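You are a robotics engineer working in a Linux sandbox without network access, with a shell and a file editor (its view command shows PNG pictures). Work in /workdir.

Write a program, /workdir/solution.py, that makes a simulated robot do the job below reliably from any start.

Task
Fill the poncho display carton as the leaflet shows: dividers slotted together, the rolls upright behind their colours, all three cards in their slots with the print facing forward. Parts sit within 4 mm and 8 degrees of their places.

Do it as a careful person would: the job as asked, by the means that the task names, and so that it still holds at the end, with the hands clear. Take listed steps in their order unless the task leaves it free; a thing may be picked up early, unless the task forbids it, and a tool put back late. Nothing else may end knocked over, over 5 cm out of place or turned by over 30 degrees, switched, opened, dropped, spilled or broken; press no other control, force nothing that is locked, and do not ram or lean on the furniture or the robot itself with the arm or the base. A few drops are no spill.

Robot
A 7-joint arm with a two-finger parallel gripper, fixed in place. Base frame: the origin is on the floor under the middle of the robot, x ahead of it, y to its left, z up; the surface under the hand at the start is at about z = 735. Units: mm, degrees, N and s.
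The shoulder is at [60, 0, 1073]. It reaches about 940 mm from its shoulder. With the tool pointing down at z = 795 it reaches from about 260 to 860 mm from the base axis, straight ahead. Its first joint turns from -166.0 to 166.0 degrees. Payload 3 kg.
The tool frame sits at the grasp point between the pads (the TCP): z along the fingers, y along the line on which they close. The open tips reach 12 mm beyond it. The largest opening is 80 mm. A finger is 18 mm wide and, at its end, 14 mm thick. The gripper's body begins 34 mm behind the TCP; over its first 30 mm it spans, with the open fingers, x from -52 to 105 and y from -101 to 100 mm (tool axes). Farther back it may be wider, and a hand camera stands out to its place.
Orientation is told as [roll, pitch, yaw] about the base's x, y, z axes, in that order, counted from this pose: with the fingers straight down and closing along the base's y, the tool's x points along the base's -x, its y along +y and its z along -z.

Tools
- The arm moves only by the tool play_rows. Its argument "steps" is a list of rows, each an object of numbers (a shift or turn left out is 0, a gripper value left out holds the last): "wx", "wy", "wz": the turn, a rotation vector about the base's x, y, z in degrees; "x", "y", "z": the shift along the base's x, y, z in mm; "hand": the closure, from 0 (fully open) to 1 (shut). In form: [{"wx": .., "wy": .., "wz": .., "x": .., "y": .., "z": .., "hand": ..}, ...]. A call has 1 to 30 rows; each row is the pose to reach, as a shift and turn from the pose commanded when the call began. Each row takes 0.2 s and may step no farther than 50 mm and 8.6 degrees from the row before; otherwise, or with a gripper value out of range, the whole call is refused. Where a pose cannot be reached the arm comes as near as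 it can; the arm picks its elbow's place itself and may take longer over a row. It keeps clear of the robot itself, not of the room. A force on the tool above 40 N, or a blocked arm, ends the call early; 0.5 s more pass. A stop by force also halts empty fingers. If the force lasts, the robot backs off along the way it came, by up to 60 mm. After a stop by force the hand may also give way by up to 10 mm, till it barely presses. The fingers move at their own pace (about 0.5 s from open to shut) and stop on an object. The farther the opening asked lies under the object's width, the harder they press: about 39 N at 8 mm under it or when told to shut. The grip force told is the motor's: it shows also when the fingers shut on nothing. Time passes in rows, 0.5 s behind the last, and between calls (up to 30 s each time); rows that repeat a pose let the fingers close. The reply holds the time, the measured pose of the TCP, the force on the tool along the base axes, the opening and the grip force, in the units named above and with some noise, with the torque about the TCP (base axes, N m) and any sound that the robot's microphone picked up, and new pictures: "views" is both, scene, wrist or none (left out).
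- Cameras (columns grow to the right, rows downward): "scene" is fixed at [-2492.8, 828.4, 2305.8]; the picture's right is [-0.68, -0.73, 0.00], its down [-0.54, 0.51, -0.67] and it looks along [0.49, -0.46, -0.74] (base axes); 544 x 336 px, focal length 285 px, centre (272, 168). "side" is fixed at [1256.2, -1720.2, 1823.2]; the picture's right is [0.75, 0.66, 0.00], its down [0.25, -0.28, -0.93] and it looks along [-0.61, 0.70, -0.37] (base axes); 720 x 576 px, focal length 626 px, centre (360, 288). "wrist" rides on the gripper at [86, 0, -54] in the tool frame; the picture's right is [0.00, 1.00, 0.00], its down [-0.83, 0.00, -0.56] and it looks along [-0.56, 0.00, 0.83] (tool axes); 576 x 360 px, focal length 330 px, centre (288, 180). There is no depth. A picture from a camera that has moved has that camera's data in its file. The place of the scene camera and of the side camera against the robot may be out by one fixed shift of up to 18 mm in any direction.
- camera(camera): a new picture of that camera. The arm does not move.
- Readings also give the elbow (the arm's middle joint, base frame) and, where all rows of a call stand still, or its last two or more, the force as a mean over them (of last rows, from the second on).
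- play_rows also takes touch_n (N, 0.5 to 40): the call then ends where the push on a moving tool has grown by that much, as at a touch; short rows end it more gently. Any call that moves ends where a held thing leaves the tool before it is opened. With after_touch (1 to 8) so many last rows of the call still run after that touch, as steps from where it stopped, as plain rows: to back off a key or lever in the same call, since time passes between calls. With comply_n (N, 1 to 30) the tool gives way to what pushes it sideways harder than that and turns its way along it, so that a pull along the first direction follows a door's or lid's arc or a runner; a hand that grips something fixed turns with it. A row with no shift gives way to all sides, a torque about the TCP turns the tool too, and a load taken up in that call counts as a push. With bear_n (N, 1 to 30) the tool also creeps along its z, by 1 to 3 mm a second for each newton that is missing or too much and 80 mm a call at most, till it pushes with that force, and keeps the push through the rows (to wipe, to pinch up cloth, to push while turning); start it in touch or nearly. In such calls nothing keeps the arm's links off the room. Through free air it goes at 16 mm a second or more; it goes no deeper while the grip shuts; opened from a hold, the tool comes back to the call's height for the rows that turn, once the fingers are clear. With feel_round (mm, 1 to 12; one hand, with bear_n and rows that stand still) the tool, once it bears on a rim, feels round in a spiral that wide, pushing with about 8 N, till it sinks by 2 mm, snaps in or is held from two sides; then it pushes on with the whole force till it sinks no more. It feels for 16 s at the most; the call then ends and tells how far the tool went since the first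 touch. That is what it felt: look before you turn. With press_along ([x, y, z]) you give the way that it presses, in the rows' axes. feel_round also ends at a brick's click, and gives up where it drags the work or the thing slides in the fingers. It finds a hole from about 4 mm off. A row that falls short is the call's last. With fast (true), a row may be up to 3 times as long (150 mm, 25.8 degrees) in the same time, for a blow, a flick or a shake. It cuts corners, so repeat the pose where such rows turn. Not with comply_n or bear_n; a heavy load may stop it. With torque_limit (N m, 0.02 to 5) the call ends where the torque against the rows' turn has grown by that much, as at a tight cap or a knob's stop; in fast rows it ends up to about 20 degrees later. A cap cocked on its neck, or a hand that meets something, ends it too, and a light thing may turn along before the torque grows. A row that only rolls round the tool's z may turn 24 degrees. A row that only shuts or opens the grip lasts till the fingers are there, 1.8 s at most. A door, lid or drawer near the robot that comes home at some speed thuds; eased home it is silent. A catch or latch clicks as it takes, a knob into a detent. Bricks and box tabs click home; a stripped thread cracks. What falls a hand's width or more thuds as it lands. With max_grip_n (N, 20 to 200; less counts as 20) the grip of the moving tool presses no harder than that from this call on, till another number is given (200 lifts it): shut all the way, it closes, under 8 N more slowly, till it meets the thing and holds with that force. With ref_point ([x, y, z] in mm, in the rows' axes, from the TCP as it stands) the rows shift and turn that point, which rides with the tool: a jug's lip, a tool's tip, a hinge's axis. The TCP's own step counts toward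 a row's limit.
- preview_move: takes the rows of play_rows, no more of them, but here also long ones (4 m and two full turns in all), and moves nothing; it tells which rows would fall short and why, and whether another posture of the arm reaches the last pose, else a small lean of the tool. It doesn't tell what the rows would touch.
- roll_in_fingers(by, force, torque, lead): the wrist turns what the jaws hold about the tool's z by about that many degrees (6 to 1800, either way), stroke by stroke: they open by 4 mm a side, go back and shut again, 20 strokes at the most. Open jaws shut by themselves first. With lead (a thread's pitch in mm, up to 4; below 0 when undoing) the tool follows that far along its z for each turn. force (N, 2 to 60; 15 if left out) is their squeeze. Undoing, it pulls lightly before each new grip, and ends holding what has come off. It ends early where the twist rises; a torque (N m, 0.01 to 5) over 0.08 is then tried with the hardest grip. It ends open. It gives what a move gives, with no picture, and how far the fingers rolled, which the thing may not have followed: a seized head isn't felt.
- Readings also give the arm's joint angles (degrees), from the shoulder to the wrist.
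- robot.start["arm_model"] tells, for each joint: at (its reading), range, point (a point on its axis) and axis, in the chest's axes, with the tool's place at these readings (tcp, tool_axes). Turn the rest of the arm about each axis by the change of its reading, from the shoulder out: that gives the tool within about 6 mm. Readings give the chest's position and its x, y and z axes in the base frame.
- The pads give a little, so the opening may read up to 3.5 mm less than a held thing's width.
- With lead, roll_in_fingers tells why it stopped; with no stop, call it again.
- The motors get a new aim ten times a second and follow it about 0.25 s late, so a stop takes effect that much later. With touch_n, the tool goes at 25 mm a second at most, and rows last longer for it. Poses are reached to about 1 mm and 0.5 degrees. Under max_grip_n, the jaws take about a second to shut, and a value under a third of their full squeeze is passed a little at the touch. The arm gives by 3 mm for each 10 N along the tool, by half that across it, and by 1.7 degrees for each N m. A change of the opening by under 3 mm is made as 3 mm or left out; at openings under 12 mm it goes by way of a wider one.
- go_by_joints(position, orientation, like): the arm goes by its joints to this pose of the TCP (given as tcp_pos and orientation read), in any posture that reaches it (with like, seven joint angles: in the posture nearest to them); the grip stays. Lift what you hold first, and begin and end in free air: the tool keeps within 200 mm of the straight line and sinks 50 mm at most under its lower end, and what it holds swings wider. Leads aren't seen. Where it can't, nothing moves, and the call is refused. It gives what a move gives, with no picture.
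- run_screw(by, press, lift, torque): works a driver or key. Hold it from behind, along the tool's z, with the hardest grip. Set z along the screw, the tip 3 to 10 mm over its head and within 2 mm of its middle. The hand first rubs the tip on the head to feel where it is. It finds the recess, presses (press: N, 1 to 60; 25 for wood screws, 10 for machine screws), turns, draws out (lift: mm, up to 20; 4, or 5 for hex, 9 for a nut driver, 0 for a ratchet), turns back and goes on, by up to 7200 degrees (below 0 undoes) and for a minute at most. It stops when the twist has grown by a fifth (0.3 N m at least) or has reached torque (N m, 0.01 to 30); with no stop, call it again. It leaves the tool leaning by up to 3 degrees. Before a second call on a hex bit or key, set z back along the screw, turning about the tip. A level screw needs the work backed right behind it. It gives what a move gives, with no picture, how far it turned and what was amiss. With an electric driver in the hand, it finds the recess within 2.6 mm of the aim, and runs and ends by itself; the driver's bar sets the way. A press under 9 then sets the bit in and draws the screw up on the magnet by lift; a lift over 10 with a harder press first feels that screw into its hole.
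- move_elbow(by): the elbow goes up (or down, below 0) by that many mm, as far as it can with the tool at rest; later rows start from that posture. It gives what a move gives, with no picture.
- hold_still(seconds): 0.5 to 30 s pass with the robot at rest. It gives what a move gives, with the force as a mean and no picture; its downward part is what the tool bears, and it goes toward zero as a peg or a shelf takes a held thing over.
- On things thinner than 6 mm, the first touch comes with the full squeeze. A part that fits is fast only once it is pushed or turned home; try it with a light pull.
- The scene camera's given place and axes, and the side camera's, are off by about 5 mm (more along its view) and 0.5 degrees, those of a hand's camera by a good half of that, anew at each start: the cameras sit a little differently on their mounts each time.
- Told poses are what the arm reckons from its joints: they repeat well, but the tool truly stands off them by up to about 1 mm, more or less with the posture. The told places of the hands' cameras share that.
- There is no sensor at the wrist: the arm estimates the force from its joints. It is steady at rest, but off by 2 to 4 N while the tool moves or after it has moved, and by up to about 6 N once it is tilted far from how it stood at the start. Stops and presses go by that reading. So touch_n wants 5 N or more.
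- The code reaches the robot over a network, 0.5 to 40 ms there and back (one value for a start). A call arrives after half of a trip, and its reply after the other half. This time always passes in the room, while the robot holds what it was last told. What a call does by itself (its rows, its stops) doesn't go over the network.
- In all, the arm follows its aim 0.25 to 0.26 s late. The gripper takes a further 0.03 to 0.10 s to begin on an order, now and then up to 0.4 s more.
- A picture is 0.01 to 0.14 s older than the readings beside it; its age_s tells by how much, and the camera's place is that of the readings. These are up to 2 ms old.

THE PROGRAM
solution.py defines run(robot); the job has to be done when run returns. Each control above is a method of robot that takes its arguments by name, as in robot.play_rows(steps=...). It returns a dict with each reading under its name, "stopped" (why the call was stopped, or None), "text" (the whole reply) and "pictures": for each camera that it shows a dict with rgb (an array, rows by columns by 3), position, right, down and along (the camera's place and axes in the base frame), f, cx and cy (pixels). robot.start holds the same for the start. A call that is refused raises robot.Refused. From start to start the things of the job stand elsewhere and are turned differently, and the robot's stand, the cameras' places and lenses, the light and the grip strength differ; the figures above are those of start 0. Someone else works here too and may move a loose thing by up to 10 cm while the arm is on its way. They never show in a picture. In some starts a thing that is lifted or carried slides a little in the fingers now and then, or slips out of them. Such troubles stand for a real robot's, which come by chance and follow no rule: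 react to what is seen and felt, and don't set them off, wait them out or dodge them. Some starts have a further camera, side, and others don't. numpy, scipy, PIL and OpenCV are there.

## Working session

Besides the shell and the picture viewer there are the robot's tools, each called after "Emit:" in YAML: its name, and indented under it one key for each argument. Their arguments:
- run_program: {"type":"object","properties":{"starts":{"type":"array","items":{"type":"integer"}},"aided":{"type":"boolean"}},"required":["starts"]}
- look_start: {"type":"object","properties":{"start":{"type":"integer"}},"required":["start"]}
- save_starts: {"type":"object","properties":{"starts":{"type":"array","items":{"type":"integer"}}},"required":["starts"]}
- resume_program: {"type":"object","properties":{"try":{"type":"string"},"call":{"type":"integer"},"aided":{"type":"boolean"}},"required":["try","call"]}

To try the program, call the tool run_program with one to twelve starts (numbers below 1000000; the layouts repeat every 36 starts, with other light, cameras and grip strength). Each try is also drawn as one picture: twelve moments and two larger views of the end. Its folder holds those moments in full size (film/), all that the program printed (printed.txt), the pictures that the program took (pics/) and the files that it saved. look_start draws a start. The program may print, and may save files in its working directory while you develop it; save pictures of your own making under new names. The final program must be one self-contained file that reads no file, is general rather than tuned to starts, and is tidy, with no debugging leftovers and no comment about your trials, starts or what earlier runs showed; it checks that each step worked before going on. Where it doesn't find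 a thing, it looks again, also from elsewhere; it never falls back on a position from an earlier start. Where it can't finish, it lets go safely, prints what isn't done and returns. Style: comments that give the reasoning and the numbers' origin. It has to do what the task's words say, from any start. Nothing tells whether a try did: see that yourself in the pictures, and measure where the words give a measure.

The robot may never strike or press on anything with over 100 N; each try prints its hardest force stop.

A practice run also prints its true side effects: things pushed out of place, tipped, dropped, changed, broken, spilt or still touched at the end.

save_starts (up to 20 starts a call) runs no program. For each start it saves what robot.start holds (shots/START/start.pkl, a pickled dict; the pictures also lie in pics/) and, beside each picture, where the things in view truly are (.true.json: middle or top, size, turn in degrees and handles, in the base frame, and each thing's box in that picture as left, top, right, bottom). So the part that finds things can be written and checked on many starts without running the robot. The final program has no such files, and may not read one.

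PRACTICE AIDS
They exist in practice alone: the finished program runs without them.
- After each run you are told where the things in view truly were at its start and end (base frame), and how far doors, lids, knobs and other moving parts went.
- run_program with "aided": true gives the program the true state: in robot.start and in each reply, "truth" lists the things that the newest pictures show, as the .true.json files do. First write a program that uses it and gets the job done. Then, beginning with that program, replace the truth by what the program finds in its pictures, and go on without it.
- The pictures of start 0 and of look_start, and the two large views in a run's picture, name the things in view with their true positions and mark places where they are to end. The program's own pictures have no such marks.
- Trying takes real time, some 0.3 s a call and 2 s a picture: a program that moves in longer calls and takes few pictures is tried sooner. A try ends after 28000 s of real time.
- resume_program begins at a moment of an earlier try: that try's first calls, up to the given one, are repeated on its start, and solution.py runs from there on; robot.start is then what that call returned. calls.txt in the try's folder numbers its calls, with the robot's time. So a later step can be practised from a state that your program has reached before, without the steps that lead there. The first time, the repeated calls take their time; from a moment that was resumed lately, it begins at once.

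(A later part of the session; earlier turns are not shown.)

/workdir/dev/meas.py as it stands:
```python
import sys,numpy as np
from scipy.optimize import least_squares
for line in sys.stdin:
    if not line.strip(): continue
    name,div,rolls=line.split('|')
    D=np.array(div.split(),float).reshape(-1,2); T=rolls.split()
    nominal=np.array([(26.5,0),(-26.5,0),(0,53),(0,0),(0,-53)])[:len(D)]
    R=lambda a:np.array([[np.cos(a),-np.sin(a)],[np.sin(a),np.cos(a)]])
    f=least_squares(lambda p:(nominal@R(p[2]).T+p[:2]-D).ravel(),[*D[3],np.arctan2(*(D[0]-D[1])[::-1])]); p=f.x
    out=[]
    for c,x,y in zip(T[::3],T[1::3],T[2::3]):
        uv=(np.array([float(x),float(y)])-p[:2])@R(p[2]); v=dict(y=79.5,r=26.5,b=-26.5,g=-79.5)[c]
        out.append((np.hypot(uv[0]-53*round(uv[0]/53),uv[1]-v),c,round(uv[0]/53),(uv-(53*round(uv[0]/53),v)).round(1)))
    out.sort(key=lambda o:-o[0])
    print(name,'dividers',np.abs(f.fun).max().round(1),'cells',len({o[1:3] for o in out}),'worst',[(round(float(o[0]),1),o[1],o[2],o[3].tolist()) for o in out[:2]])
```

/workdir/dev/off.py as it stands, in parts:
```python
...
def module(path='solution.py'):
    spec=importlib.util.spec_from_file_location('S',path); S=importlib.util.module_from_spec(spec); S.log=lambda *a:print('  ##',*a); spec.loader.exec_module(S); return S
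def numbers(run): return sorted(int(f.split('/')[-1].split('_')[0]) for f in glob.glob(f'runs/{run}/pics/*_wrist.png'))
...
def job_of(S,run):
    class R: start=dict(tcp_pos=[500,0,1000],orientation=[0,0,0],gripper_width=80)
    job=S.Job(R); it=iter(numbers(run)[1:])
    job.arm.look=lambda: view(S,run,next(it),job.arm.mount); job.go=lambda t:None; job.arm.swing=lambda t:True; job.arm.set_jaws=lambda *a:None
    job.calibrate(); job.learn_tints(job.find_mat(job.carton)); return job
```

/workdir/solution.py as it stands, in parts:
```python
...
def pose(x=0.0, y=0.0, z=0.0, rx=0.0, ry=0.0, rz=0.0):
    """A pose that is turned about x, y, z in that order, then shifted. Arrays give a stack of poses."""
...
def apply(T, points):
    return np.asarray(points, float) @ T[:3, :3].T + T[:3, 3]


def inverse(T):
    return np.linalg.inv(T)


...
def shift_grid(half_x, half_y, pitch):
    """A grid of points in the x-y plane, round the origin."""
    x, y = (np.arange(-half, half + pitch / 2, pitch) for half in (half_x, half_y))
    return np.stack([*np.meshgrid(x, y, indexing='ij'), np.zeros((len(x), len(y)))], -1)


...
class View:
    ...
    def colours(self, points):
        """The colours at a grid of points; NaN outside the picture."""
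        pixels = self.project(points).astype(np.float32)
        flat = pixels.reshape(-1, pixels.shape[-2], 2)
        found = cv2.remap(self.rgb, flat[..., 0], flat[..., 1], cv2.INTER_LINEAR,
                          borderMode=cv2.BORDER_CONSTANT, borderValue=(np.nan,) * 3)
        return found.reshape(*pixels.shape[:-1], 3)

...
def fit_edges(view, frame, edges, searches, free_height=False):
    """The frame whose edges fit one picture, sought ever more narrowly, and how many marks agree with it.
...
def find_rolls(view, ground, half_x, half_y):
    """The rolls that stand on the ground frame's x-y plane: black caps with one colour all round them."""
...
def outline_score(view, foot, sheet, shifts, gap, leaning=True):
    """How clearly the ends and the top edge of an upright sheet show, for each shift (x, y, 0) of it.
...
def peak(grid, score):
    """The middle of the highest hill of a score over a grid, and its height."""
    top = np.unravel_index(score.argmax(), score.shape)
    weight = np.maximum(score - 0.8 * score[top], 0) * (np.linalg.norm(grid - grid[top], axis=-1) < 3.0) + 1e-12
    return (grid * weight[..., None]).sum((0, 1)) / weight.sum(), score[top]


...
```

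View /tmp/m.png

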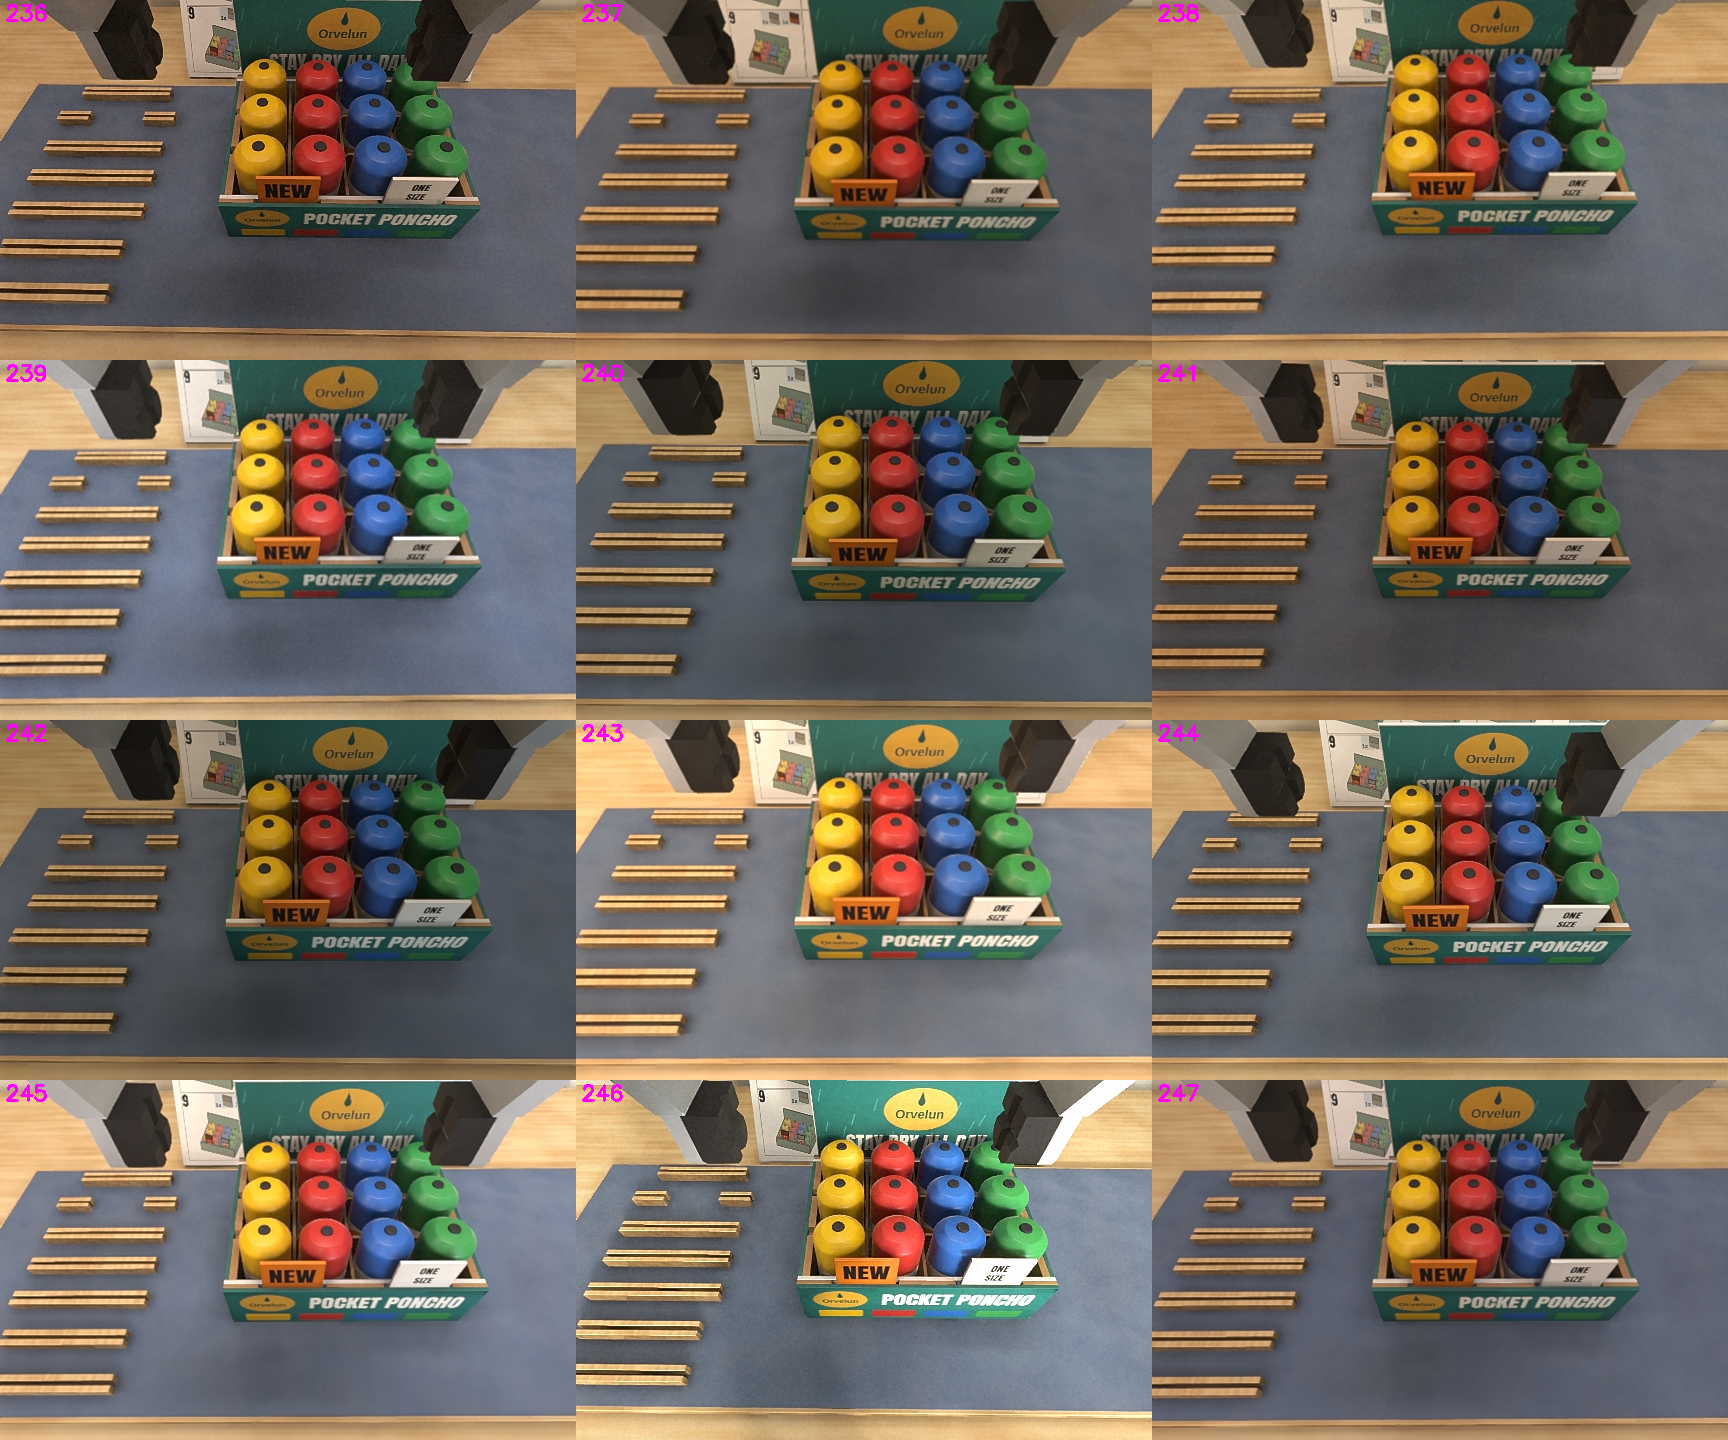

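```bash
cd /workdir && python3 dev/meas.py <<'E'
236|381 521 344 483 325 539 363 501 400 465|y 307 557 y 269 520 y 344 596 r 343 520 r 306 483 r 383 556 b 344 445 b 419 521 b 382 483 g 382 408 g 456 483
237|382 450 345 413 326 468 363 431 401 394|y 308 488 y 271 449 y 345 524 r 346 449 r 308 412 r 383 487 b 345 375 b 420 450 b 382 412 g 381 337 g 457 412
238|420 559 382 522 364 579 401 540 438 503|y 346 597 y 308 561 y 383 635 r 382 559 r 345 523 r 421 597 b 382 485 b 458 560 b 420 522 g 419 447 g 494 521
239|314 524 276 486 257 542 295 505 333 468|y 239 561 y 201 524 y 276 598 r 275 523 r 239 487 r 314 562 b 276 449 b 352 524 b 313 486 g 313 411 g 389 486
240|418 558 381 520 363 577 400 539 437 502|y 343 596 y 305 558 y 381 633 r 381 558 r 343 520 r 418 596 b 382 483 b 456 559 b 417 521 g 418 446 g 493 520
241|523 522 486 484 468 541 505 504 542 466|y 448 559 y 411 522 y 486 597 r 486 522 r 449 484 r 524 560 b 486 447 b 561 523 b 524 484 g 524 409 g 598 485
242|418 416 381 379 361 435 400 398 437 361|y 343 454 y 305 417 y 380 492 r 380 417 r 344 379 r 417 455 b 380 342 b 456 417 b 418 380 g 418 305 g 493 380
243|419 488 381 450 363 506 400 468 437 432|y 344 525 y 306 488 y 382 563 r 382 487 r 344 450 r 420 524 b 382 412 b 457 487 b 419 450 g 419 375 g 493 450
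244|416 414 379 376 360 432 398 395 436 358|y 342 450 y 304 413 y 379 489 r 379 413 r 342 377 r 416 451 b 379 338 b 454 414 b 416 376 g 417 301 g 491 376
245|418 486 381 449 363 505 399 468 437 430|y 343 524 y 307 486 y 381 561 r 382 486 r 343 448 r 419 524 b 380 411 b 456 487 b 418 449 g 419 374 g 492 449
246|452 521 415 483 396 539 434 501 471 465|y 377 557 y 341 519 y 415 595 r 413 520 r 378 482 r 452 557 b 416 445 b 490 521 b 453 482 g 453 407 g 527 484
247|384 453 346 416 327 471 365 435 402 396|y 309 491 y 272 453 y 347 526 r 347 452 r 309 415 r 384 490 b 346 377 b 422 453 b 384 415 g 383 340 g 459 415
E
```

```text
236 dividers 0.8 cells 11 worst [(3.0, 'r', 1, [-0.1, -3.0]), (1.2, 'y', 0, [0.3, -1.2])]
237 dividers 0.6 cells 11 worst [(1.8, 'g', -1, [-1.6, 0.7]), (1.7, 'r', 0, [0.4, -1.6])]
238 dividers 0.6 cells 11 worst [(1.5, 'b', 1, [1.4, 0.6]), (0.8, 'r', 0, [-0.8, -0.1])]
239 dividers 0.5 cells 11 worst [(1.8, 'g', -1, [-1.6, 0.9]), (1.3, 'r', -1, [1.0, 0.9])]
240 dividers 0.6 cells 11 worst [(1.6, 'b', 0, [-0.6, 1.5]), (1.2, 'b', 1, [0.8, 0.9])]
241 dividers 0.7 cells 11 worst [(1.1, 'y', 0, [-1.1, -0.0]), (1.0, 'b', 1, [0.7, 0.8])]
242 dividers 0.7 cells 11 worst [(1.6, 'y', -1, [0.7, 1.4]), (1.4, 'b', -1, [-0.4, 1.3])]
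243 dividers 0.8 cells 11 worst [(1.6, 'r', 1, [0.2, -1.6]), (1.0, 'b', 1, [0.2, -0.9])]
244 dividers 0.3 cells 11 worst [(1.7, 'g', 1, [-1.6, -0.5]), (1.5, 'r', -1, [1.2, 0.9])]
245 dividers 0.7 cells 11 worst [(1.4, 'g', 1, [-0.4, 1.3]), (1.3, 'y', -1, [0.1, -1.3])]
246 dividers 0.8 cells 11 worst [(1.8, 'r', 0, [-1.5, 0.9]), (1.5, 'y', -1, [0.3, -1.4])]
247 dividers 0.8 cells 11 worst [(2.1, 'y', 1, [-0.9, -1.9]), (1.3, 'r', 0, [-0.1, -1.3])]
```

```bash
cd /workdir && cat dev/off.py && ls runs/053_start236/pics | tail -12 && tail -8 runs/053_start236/calls.txt | cut -c1-220 && cat $(ls runs/053_start236/pics/*_wrist.json | tail -1)
```

```text
# offline helpers for runs of the final build
import sys,json,glob,importlib.util,numpy as np,cv2
np.set_printoptions(precision=2,suppress=True,linewidth=170)
def module(path='solution.py'):
    spec=importlib.util.spec_from_file_location('S',path); S=importlib.util.module_from_spec(spec); S.log=lambda *a:print('  ##',*a); spec.loader.exec_module(S); return S
def numbers(run): return sorted(int(f.split('/')[-1].split('_')[0]) for f in glob.glob(f'runs/{run}/pics/*_wrist.png'))
def view(S,run,n,mount):
    p=json.load(open(f'runs/{run}/pics/{n:03d}_wrist.json')); p['rgb']=cv2.imread(f'runs/{run}/pics/{n:03d}_wrist.png')[...,::-1]
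    tool=S.pose(*(np.array(p['position'])-S.CAMERA_IN_TOOL)); return S.View(p,tool,mount)
def job_of(S,run):
    class R: start=dict(tcp_pos=[500,0,1000],orientation=[0,0,0],gripper_width=80)
    job=S.Job(R); it=iter(numbers(run)[1:])
    job.arm.look=lambda: view(S,run,next(it),job.arm.mount); job.go=lambda t:None; job.arm.swing=lambda t:True; job.arm.set_jaws=lambda *a:None
    job.calibrate(); job.learn_tints(job.find_mat(job.carton)); return job
422_wrist.json
422_wrist.png
444_wrist.json
444_wrist.png
454_wrist.json
454_wrist.png
471_wrist.json
471_wrist.png
473_wrist.json
473_wrist.png
475_wrist.json
475_wrist.png
416 794.3 s play_rows
417 795.4 s play_rows
418 796.9 s go_by_joints
419 797.8 s play_rows
420 799.6 s go_by_joints
421 800.6 s play_rows
422 801.9 s go_by_joints
423 802.8 s play_rows
{"position": [161.0, 376.5, 1060.8], "right": [-0.7129, 0.7013, -0.0004], "down": [0.5803, 0.59, 0.5613], "along": [0.3939, 0.3999, -0.8276], "f": 329.6, "cx": 288.0, "cy": 180.0, "age_s": 0.048}
```

View /workdir/runs/053_start239/film.png

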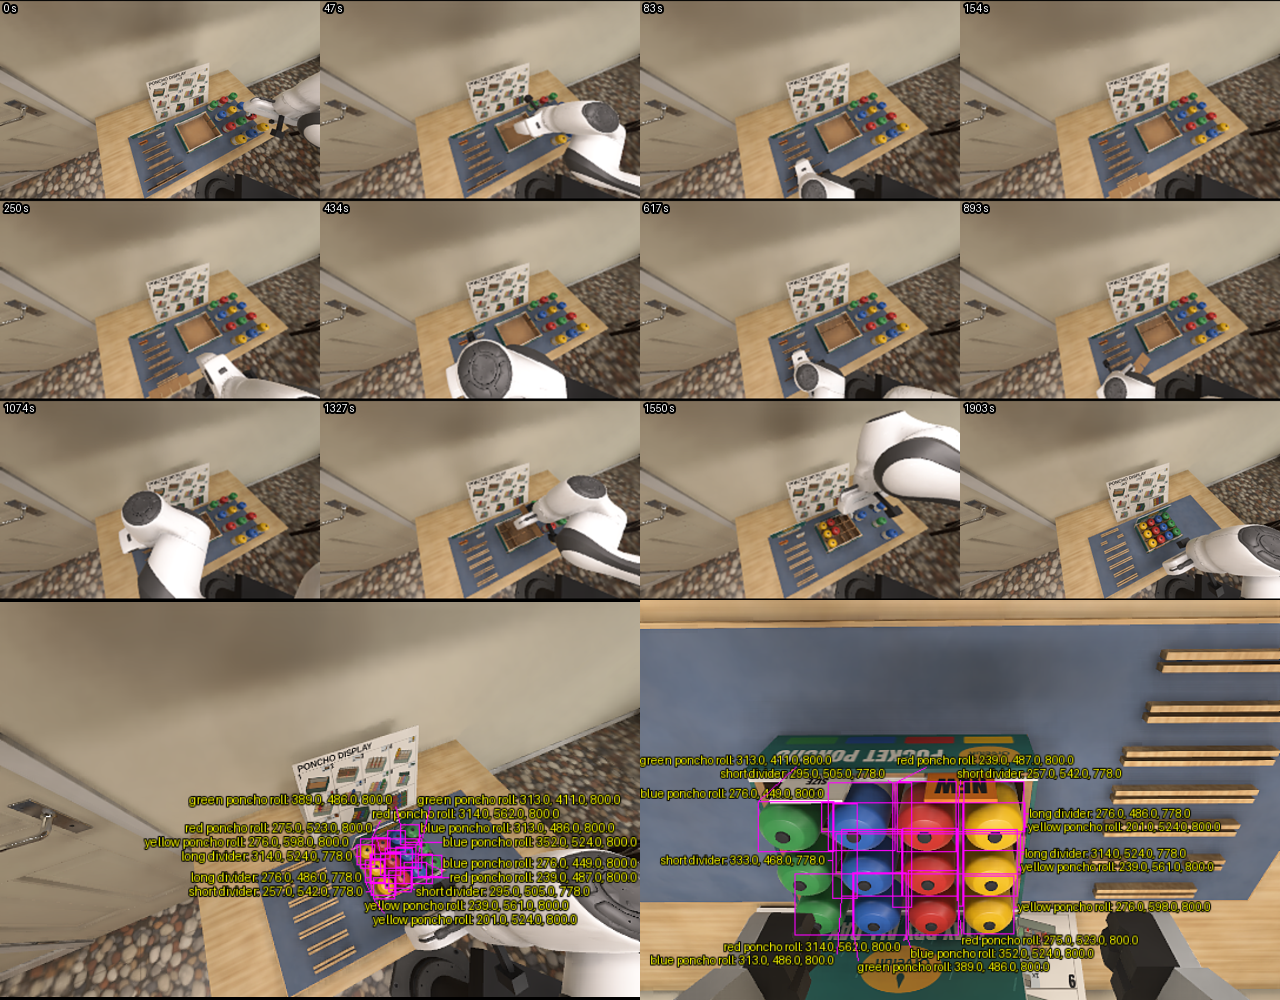

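```bash
cd /workdir && cat > dev/endcheck.py <<'E'
# the cards and the unlisted roll, measured in a run's last pictures
import sys,glob,numpy as np
sys.path.insert(0,'dev'); import off
S=off.module('solution.py')
for r in sorted(glob.glob(f'runs/{sys.argv[1]}_start*')):
    run=r.split('/')[1]; job=off.job_of(S,run); ns=off.numbers(run)
    views=[off.view(S,run,n,job.arm.mount) for n in ns[-3:]]
    line=run[-3:]
    for card,view in zip(S.CARDS,views):
        carton,agree=S.fit_edges(view,job.carton,S.RIM_EDGES,(4.0,1.5))
        if agree<6: carton=job.carton
        sheet=card._replace(tab=card.length)
        g=S.shift_grid(8,8,0.4); grid=g[...,[2,0,1]]
        best=max(((*S.peak(grid,S.outline_score(view,carton@card.seat@S.pose(z=card.height,rx=a)@S.pose(z=-card.height),sheet,grid,1.0,False))[::-1],a) for a in np.arange(-10,10.1,1)),key=lambda t:t[0])
        line+=f' | {card.name[:3]} along {best[1][1]:4.1f} up {best[1][2]:4.1f} tilt {best[2]:3.0f} ({best[0]:.2f})'
    offs=[]
    for view in views[1:]:
        carton,agree=S.fit_edges(view,job.carton,S.RIM_EDGES,(4.0,1.5))
        if agree<6: carton=job.carton
        for roll in S.find_rolls(view,carton@S.pose(z=4),70,95):
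            p=S.apply(S.inverse(carton),roll.place)[:2]-(0,-79.5)
            if np.linalg.norm(p)<15: offs.append(round(float(np.linalg.norm(p)),1))
    print(line,'| middle green',offs,flush=True)
E
timeout 560 python3 dev/endcheck.py 053
```

```text
236 | hea along -0.6 up -7.5 tilt   0 (0.60) | ONE along  0.2 up  1.7 tilt  -3 (0.60) | NEW along  0.2 up -4.4 tilt  -4 (0.53) | middle green [0.4, 0.6]
237 | hea along -0.9 up -7.6 tilt   0 (0.60) | ONE along -0.3 up  1.1 tilt  -2 (0.60) | NEW along -0.3 up -4.7 tilt  -2 (0.53) | middle green [1.4, 1.3]
238 | hea along -1.2 up -7.6 tilt   0 (0.60) | ONE along -0.3 up  1.5 tilt  -2 (0.60) | NEW along -1.5 up -4.3 tilt   1 (0.56) | middle green [0.6, 0.6]
239 | hea along -0.1 up -7.5 tilt   0 (0.60) | ONE along  0.0 up  1.9 tilt  -3 (0.60) | NEW along -0.8 up -4.8 tilt  -1 (0.55) | middle green [1.2, 1.0]
240 | hea along -1.4 up -7.7 tilt   0 (0.60) | ONE along -0.5 up  1.0 tilt  -2 (0.60) | NEW along -0.0 up -4.7 tilt  -1 (0.53) | middle green [0.2, 0.5]
241 | hea along -1.1 up -7.2 tilt   0 (0.35) | ONE along -0.2 up  1.3 tilt  -3 (0.60) | NEW along -0.2 up -4.1 tilt  -1 (0.55) | middle green [0.1, 0.3]
242 | hea along -1.0 up -7.6 tilt   0 (0.60) | ONE along -0.2 up  1.1 tilt  -2 (0.60) | NEW along -0.5 up -4.1 tilt   0 (0.56) | middle green [0.8, 1.0]
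243 | hea along -0.8 up -8.0 tilt   0 (0.57) | ONE along -0.2 up  1.3 tilt  -2 (0.60) | NEW along -1.1 up -4.6 tilt   0 (0.54) | middle green [0.6, 0.4]
244 | hea along -1.1 up -7.8 tilt   0 (0.60) | ONE along -3.1 up -6.3 tilt  -1 (0.57) | NEW along -1.1 up -6.9 tilt  -4 (0.50) | middle green [5.5, 5.5]
245 | hea along -0.7 up -7.9 tilt   0 (0.60) | ONE along -0.1 up  0.7 tilt  -2 (0.60) | NEW along -0.4 up -4.6 tilt   1 (0.55) | middle green [0.4, 0.5]
246 | hea along  6.5 up  2.3 tilt -10 (0.36) | ONE along -0.4 up  0.3 tilt  -2 (0.60) | NEW along -4.1 up -6.8 tilt   1 (0.58) | middle green [0.7, 4.2]
247 | hea along -0.7 up -8.0 tilt   0 (0.57) | ONE along -0.3 up  1.2 tilt  -3 (0.60) | NEW along -1.2 up -4.2 tilt   0 (0.55) | middle green [0.4, 0.2]
```

```bash
cd /workdir && cat > dev/endcheck.py <<'E'
# the cards' faces, rectified from a run's last pictures, with the outline in which they belong
import sys,glob,pickle,numpy as np,cv2
sys.path.insert(0,'dev'); import off
S=off.module('solution.py'); K=4; out={}
for r in sorted(glob.glob(f'runs/{sys.argv[1]}_start*')):
    run=r.split('/')[1]; job=off.job_of(S,run); ns=off.numbers(run)
    views=[off.view(S,run,n,job.arm.mount) for n in ns[-7:]]
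    fits=[S.fit_edges(v,job.carton,S.RIM_EDGES,(5.0,3.0,1.5)) for v in views]
    carton=max(fits[:-3],key=lambda f:f[1])[0]
    faces=[]
    for card,view in zip(S.CARDS,views[-3:]):
        y=np.arange(card.length/2+10,-card.length/2-10,-1/K); z=np.arange(card.height+12,20,-1/K)
        Z,Y=np.meshgrid(z,y,indexing='ij')
        faces.append(np.nan_to_num(view.colours(S.apply(carton@card.seat,np.stack([0*Y-1.5,Y,Z],-1)))))
    offs=[]
    for view in views[-2:]:
        for roll in S.find_rolls(view,carton@S.pose(z=4),70,95):
            p=S.apply(S.inverse(carton),roll.place)[:2]-(0,-79.5)
            if np.linalg.norm(p)<15: offs.append(round(float(np.linalg.norm(p)),1))
    print(run[-3:],'marks',[f[1] for f in fits],'carton moved',(S.inverse(job.carton)@carton)[:2,3],'middle green',offs,flush=True)
    out[run[-3:]]=faces
pickle.dump(out,open('/tmp/faces.pkl','wb'))
tiles=[]
for name,faces in out.items():
    ims=[]
    for card,f in zip(S.CARDS,faces):
        im=np.ascontiguousarray(np.uint8((f*170/np.percentile(f,90)).clip(0,255))[...,::-1])
        cv2.rectangle(im,(10*K,12*K),(int((10+card.length)*K),int((12+card.height-30)*K)),(255,0,255),1 if card.length<100 else 2); ims.append(im)
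    small=np.hstack(ims[:0:-1]); head=cv2.resize(ims[0],None,fx=small.shape[1]/ims[0].shape[1],fy=small.shape[1]/ims[0].shape[1],interpolation=cv2.INTER_AREA)
    t=np.vstack([head[:,:small.shape[1]],small]); cv2.putText(t,name,(5,20),0,.7,(255,255,0),2); tiles.append(t)
cv2.imwrite('/tmp/m.png',np.vstack([np.hstack(tiles[i:i+3]) for i in range(0,len(tiles),3)]))
E
timeout 560 python3 dev/endcheck.py 053
```

```text
236 marks [5, 12, 0, 12, 8, 17, 17] carton moved [-3.77 -1.84] middle green [0.5, 0.8]
237 marks [3, 12, 0, 12, 11, 14, 16] carton moved [-2.59 -2.75] middle green [1.8, 2.0]
238 marks [2, 12, 0, 12, 7, 14, 13] carton moved [ 0.8 -1.8] middle green [0.7, 1.3]
239 marks [4, 12, 0, 12, 3, 16, 15] carton moved [ 0.5  -1.31] middle green [1.2, 0.8]
240 marks [4, 12, 0, 12, 10, 16, 15] carton moved [-1.38 -1.78] middle green [0.4, 0.8]
241 marks [2, 12, 0, 12, 9, 15, 16] carton moved [-2.24 -1.37] middle green [0.2, 0.9]
242 marks [7, 12, 0, 12, 10, 17, 15] carton moved [-0.92 -1.14] middle green [1.0, 1.3]
243 marks [2, 12, 0, 12, 10, 15, 14] carton moved [-0.38 -1.77] middle green [0.3, 0.3]
244 marks [4, 12, 0, 12, 10, 14, 15] carton moved [-4.33 -2.22] middle green [0.7, 0.7]
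245 marks [3, 12, 0, 12, 11, 13, 15] carton moved [-1.46 -1.83] middle green [0.8, 0.5]
246 marks [3, 12, 0, 12, 7, 18, 17] carton moved [-3.69 -2.03] middle green [0.5, 1.2]
247 marks [3, 12, 0, 12, 9, 15, 15] carton moved [-0.33 -1.82] middle green [0.6, 0.7]
```

View /tmp/m.png

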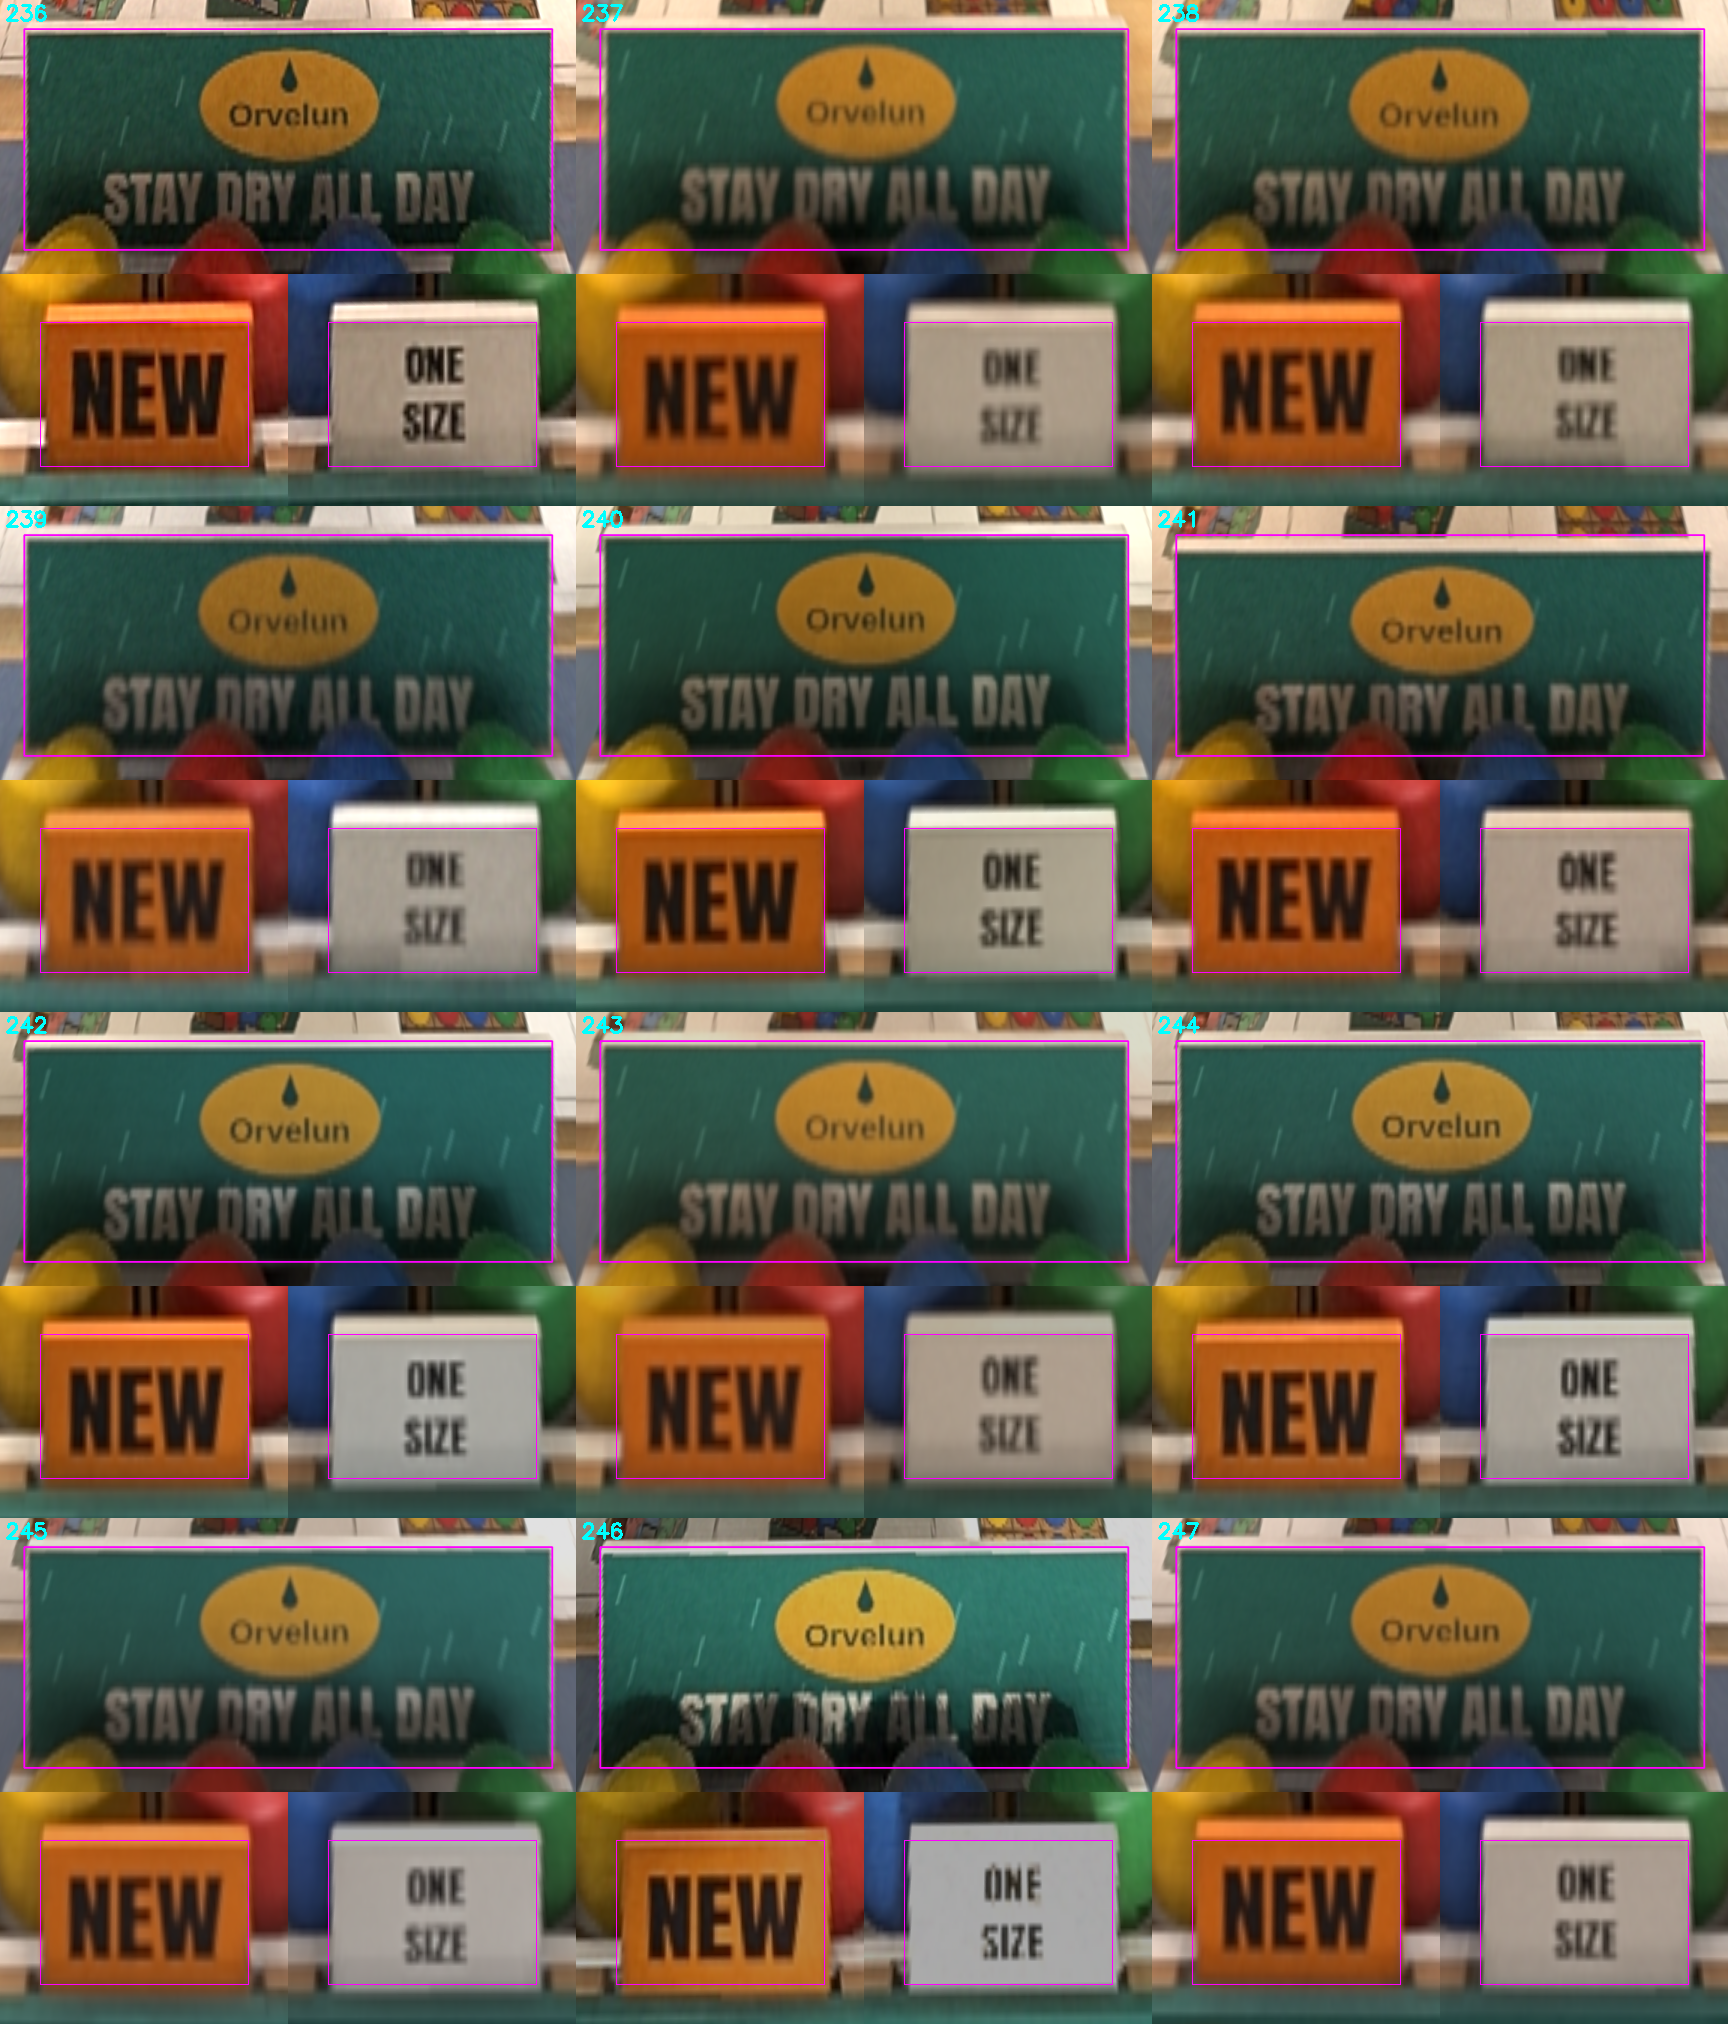

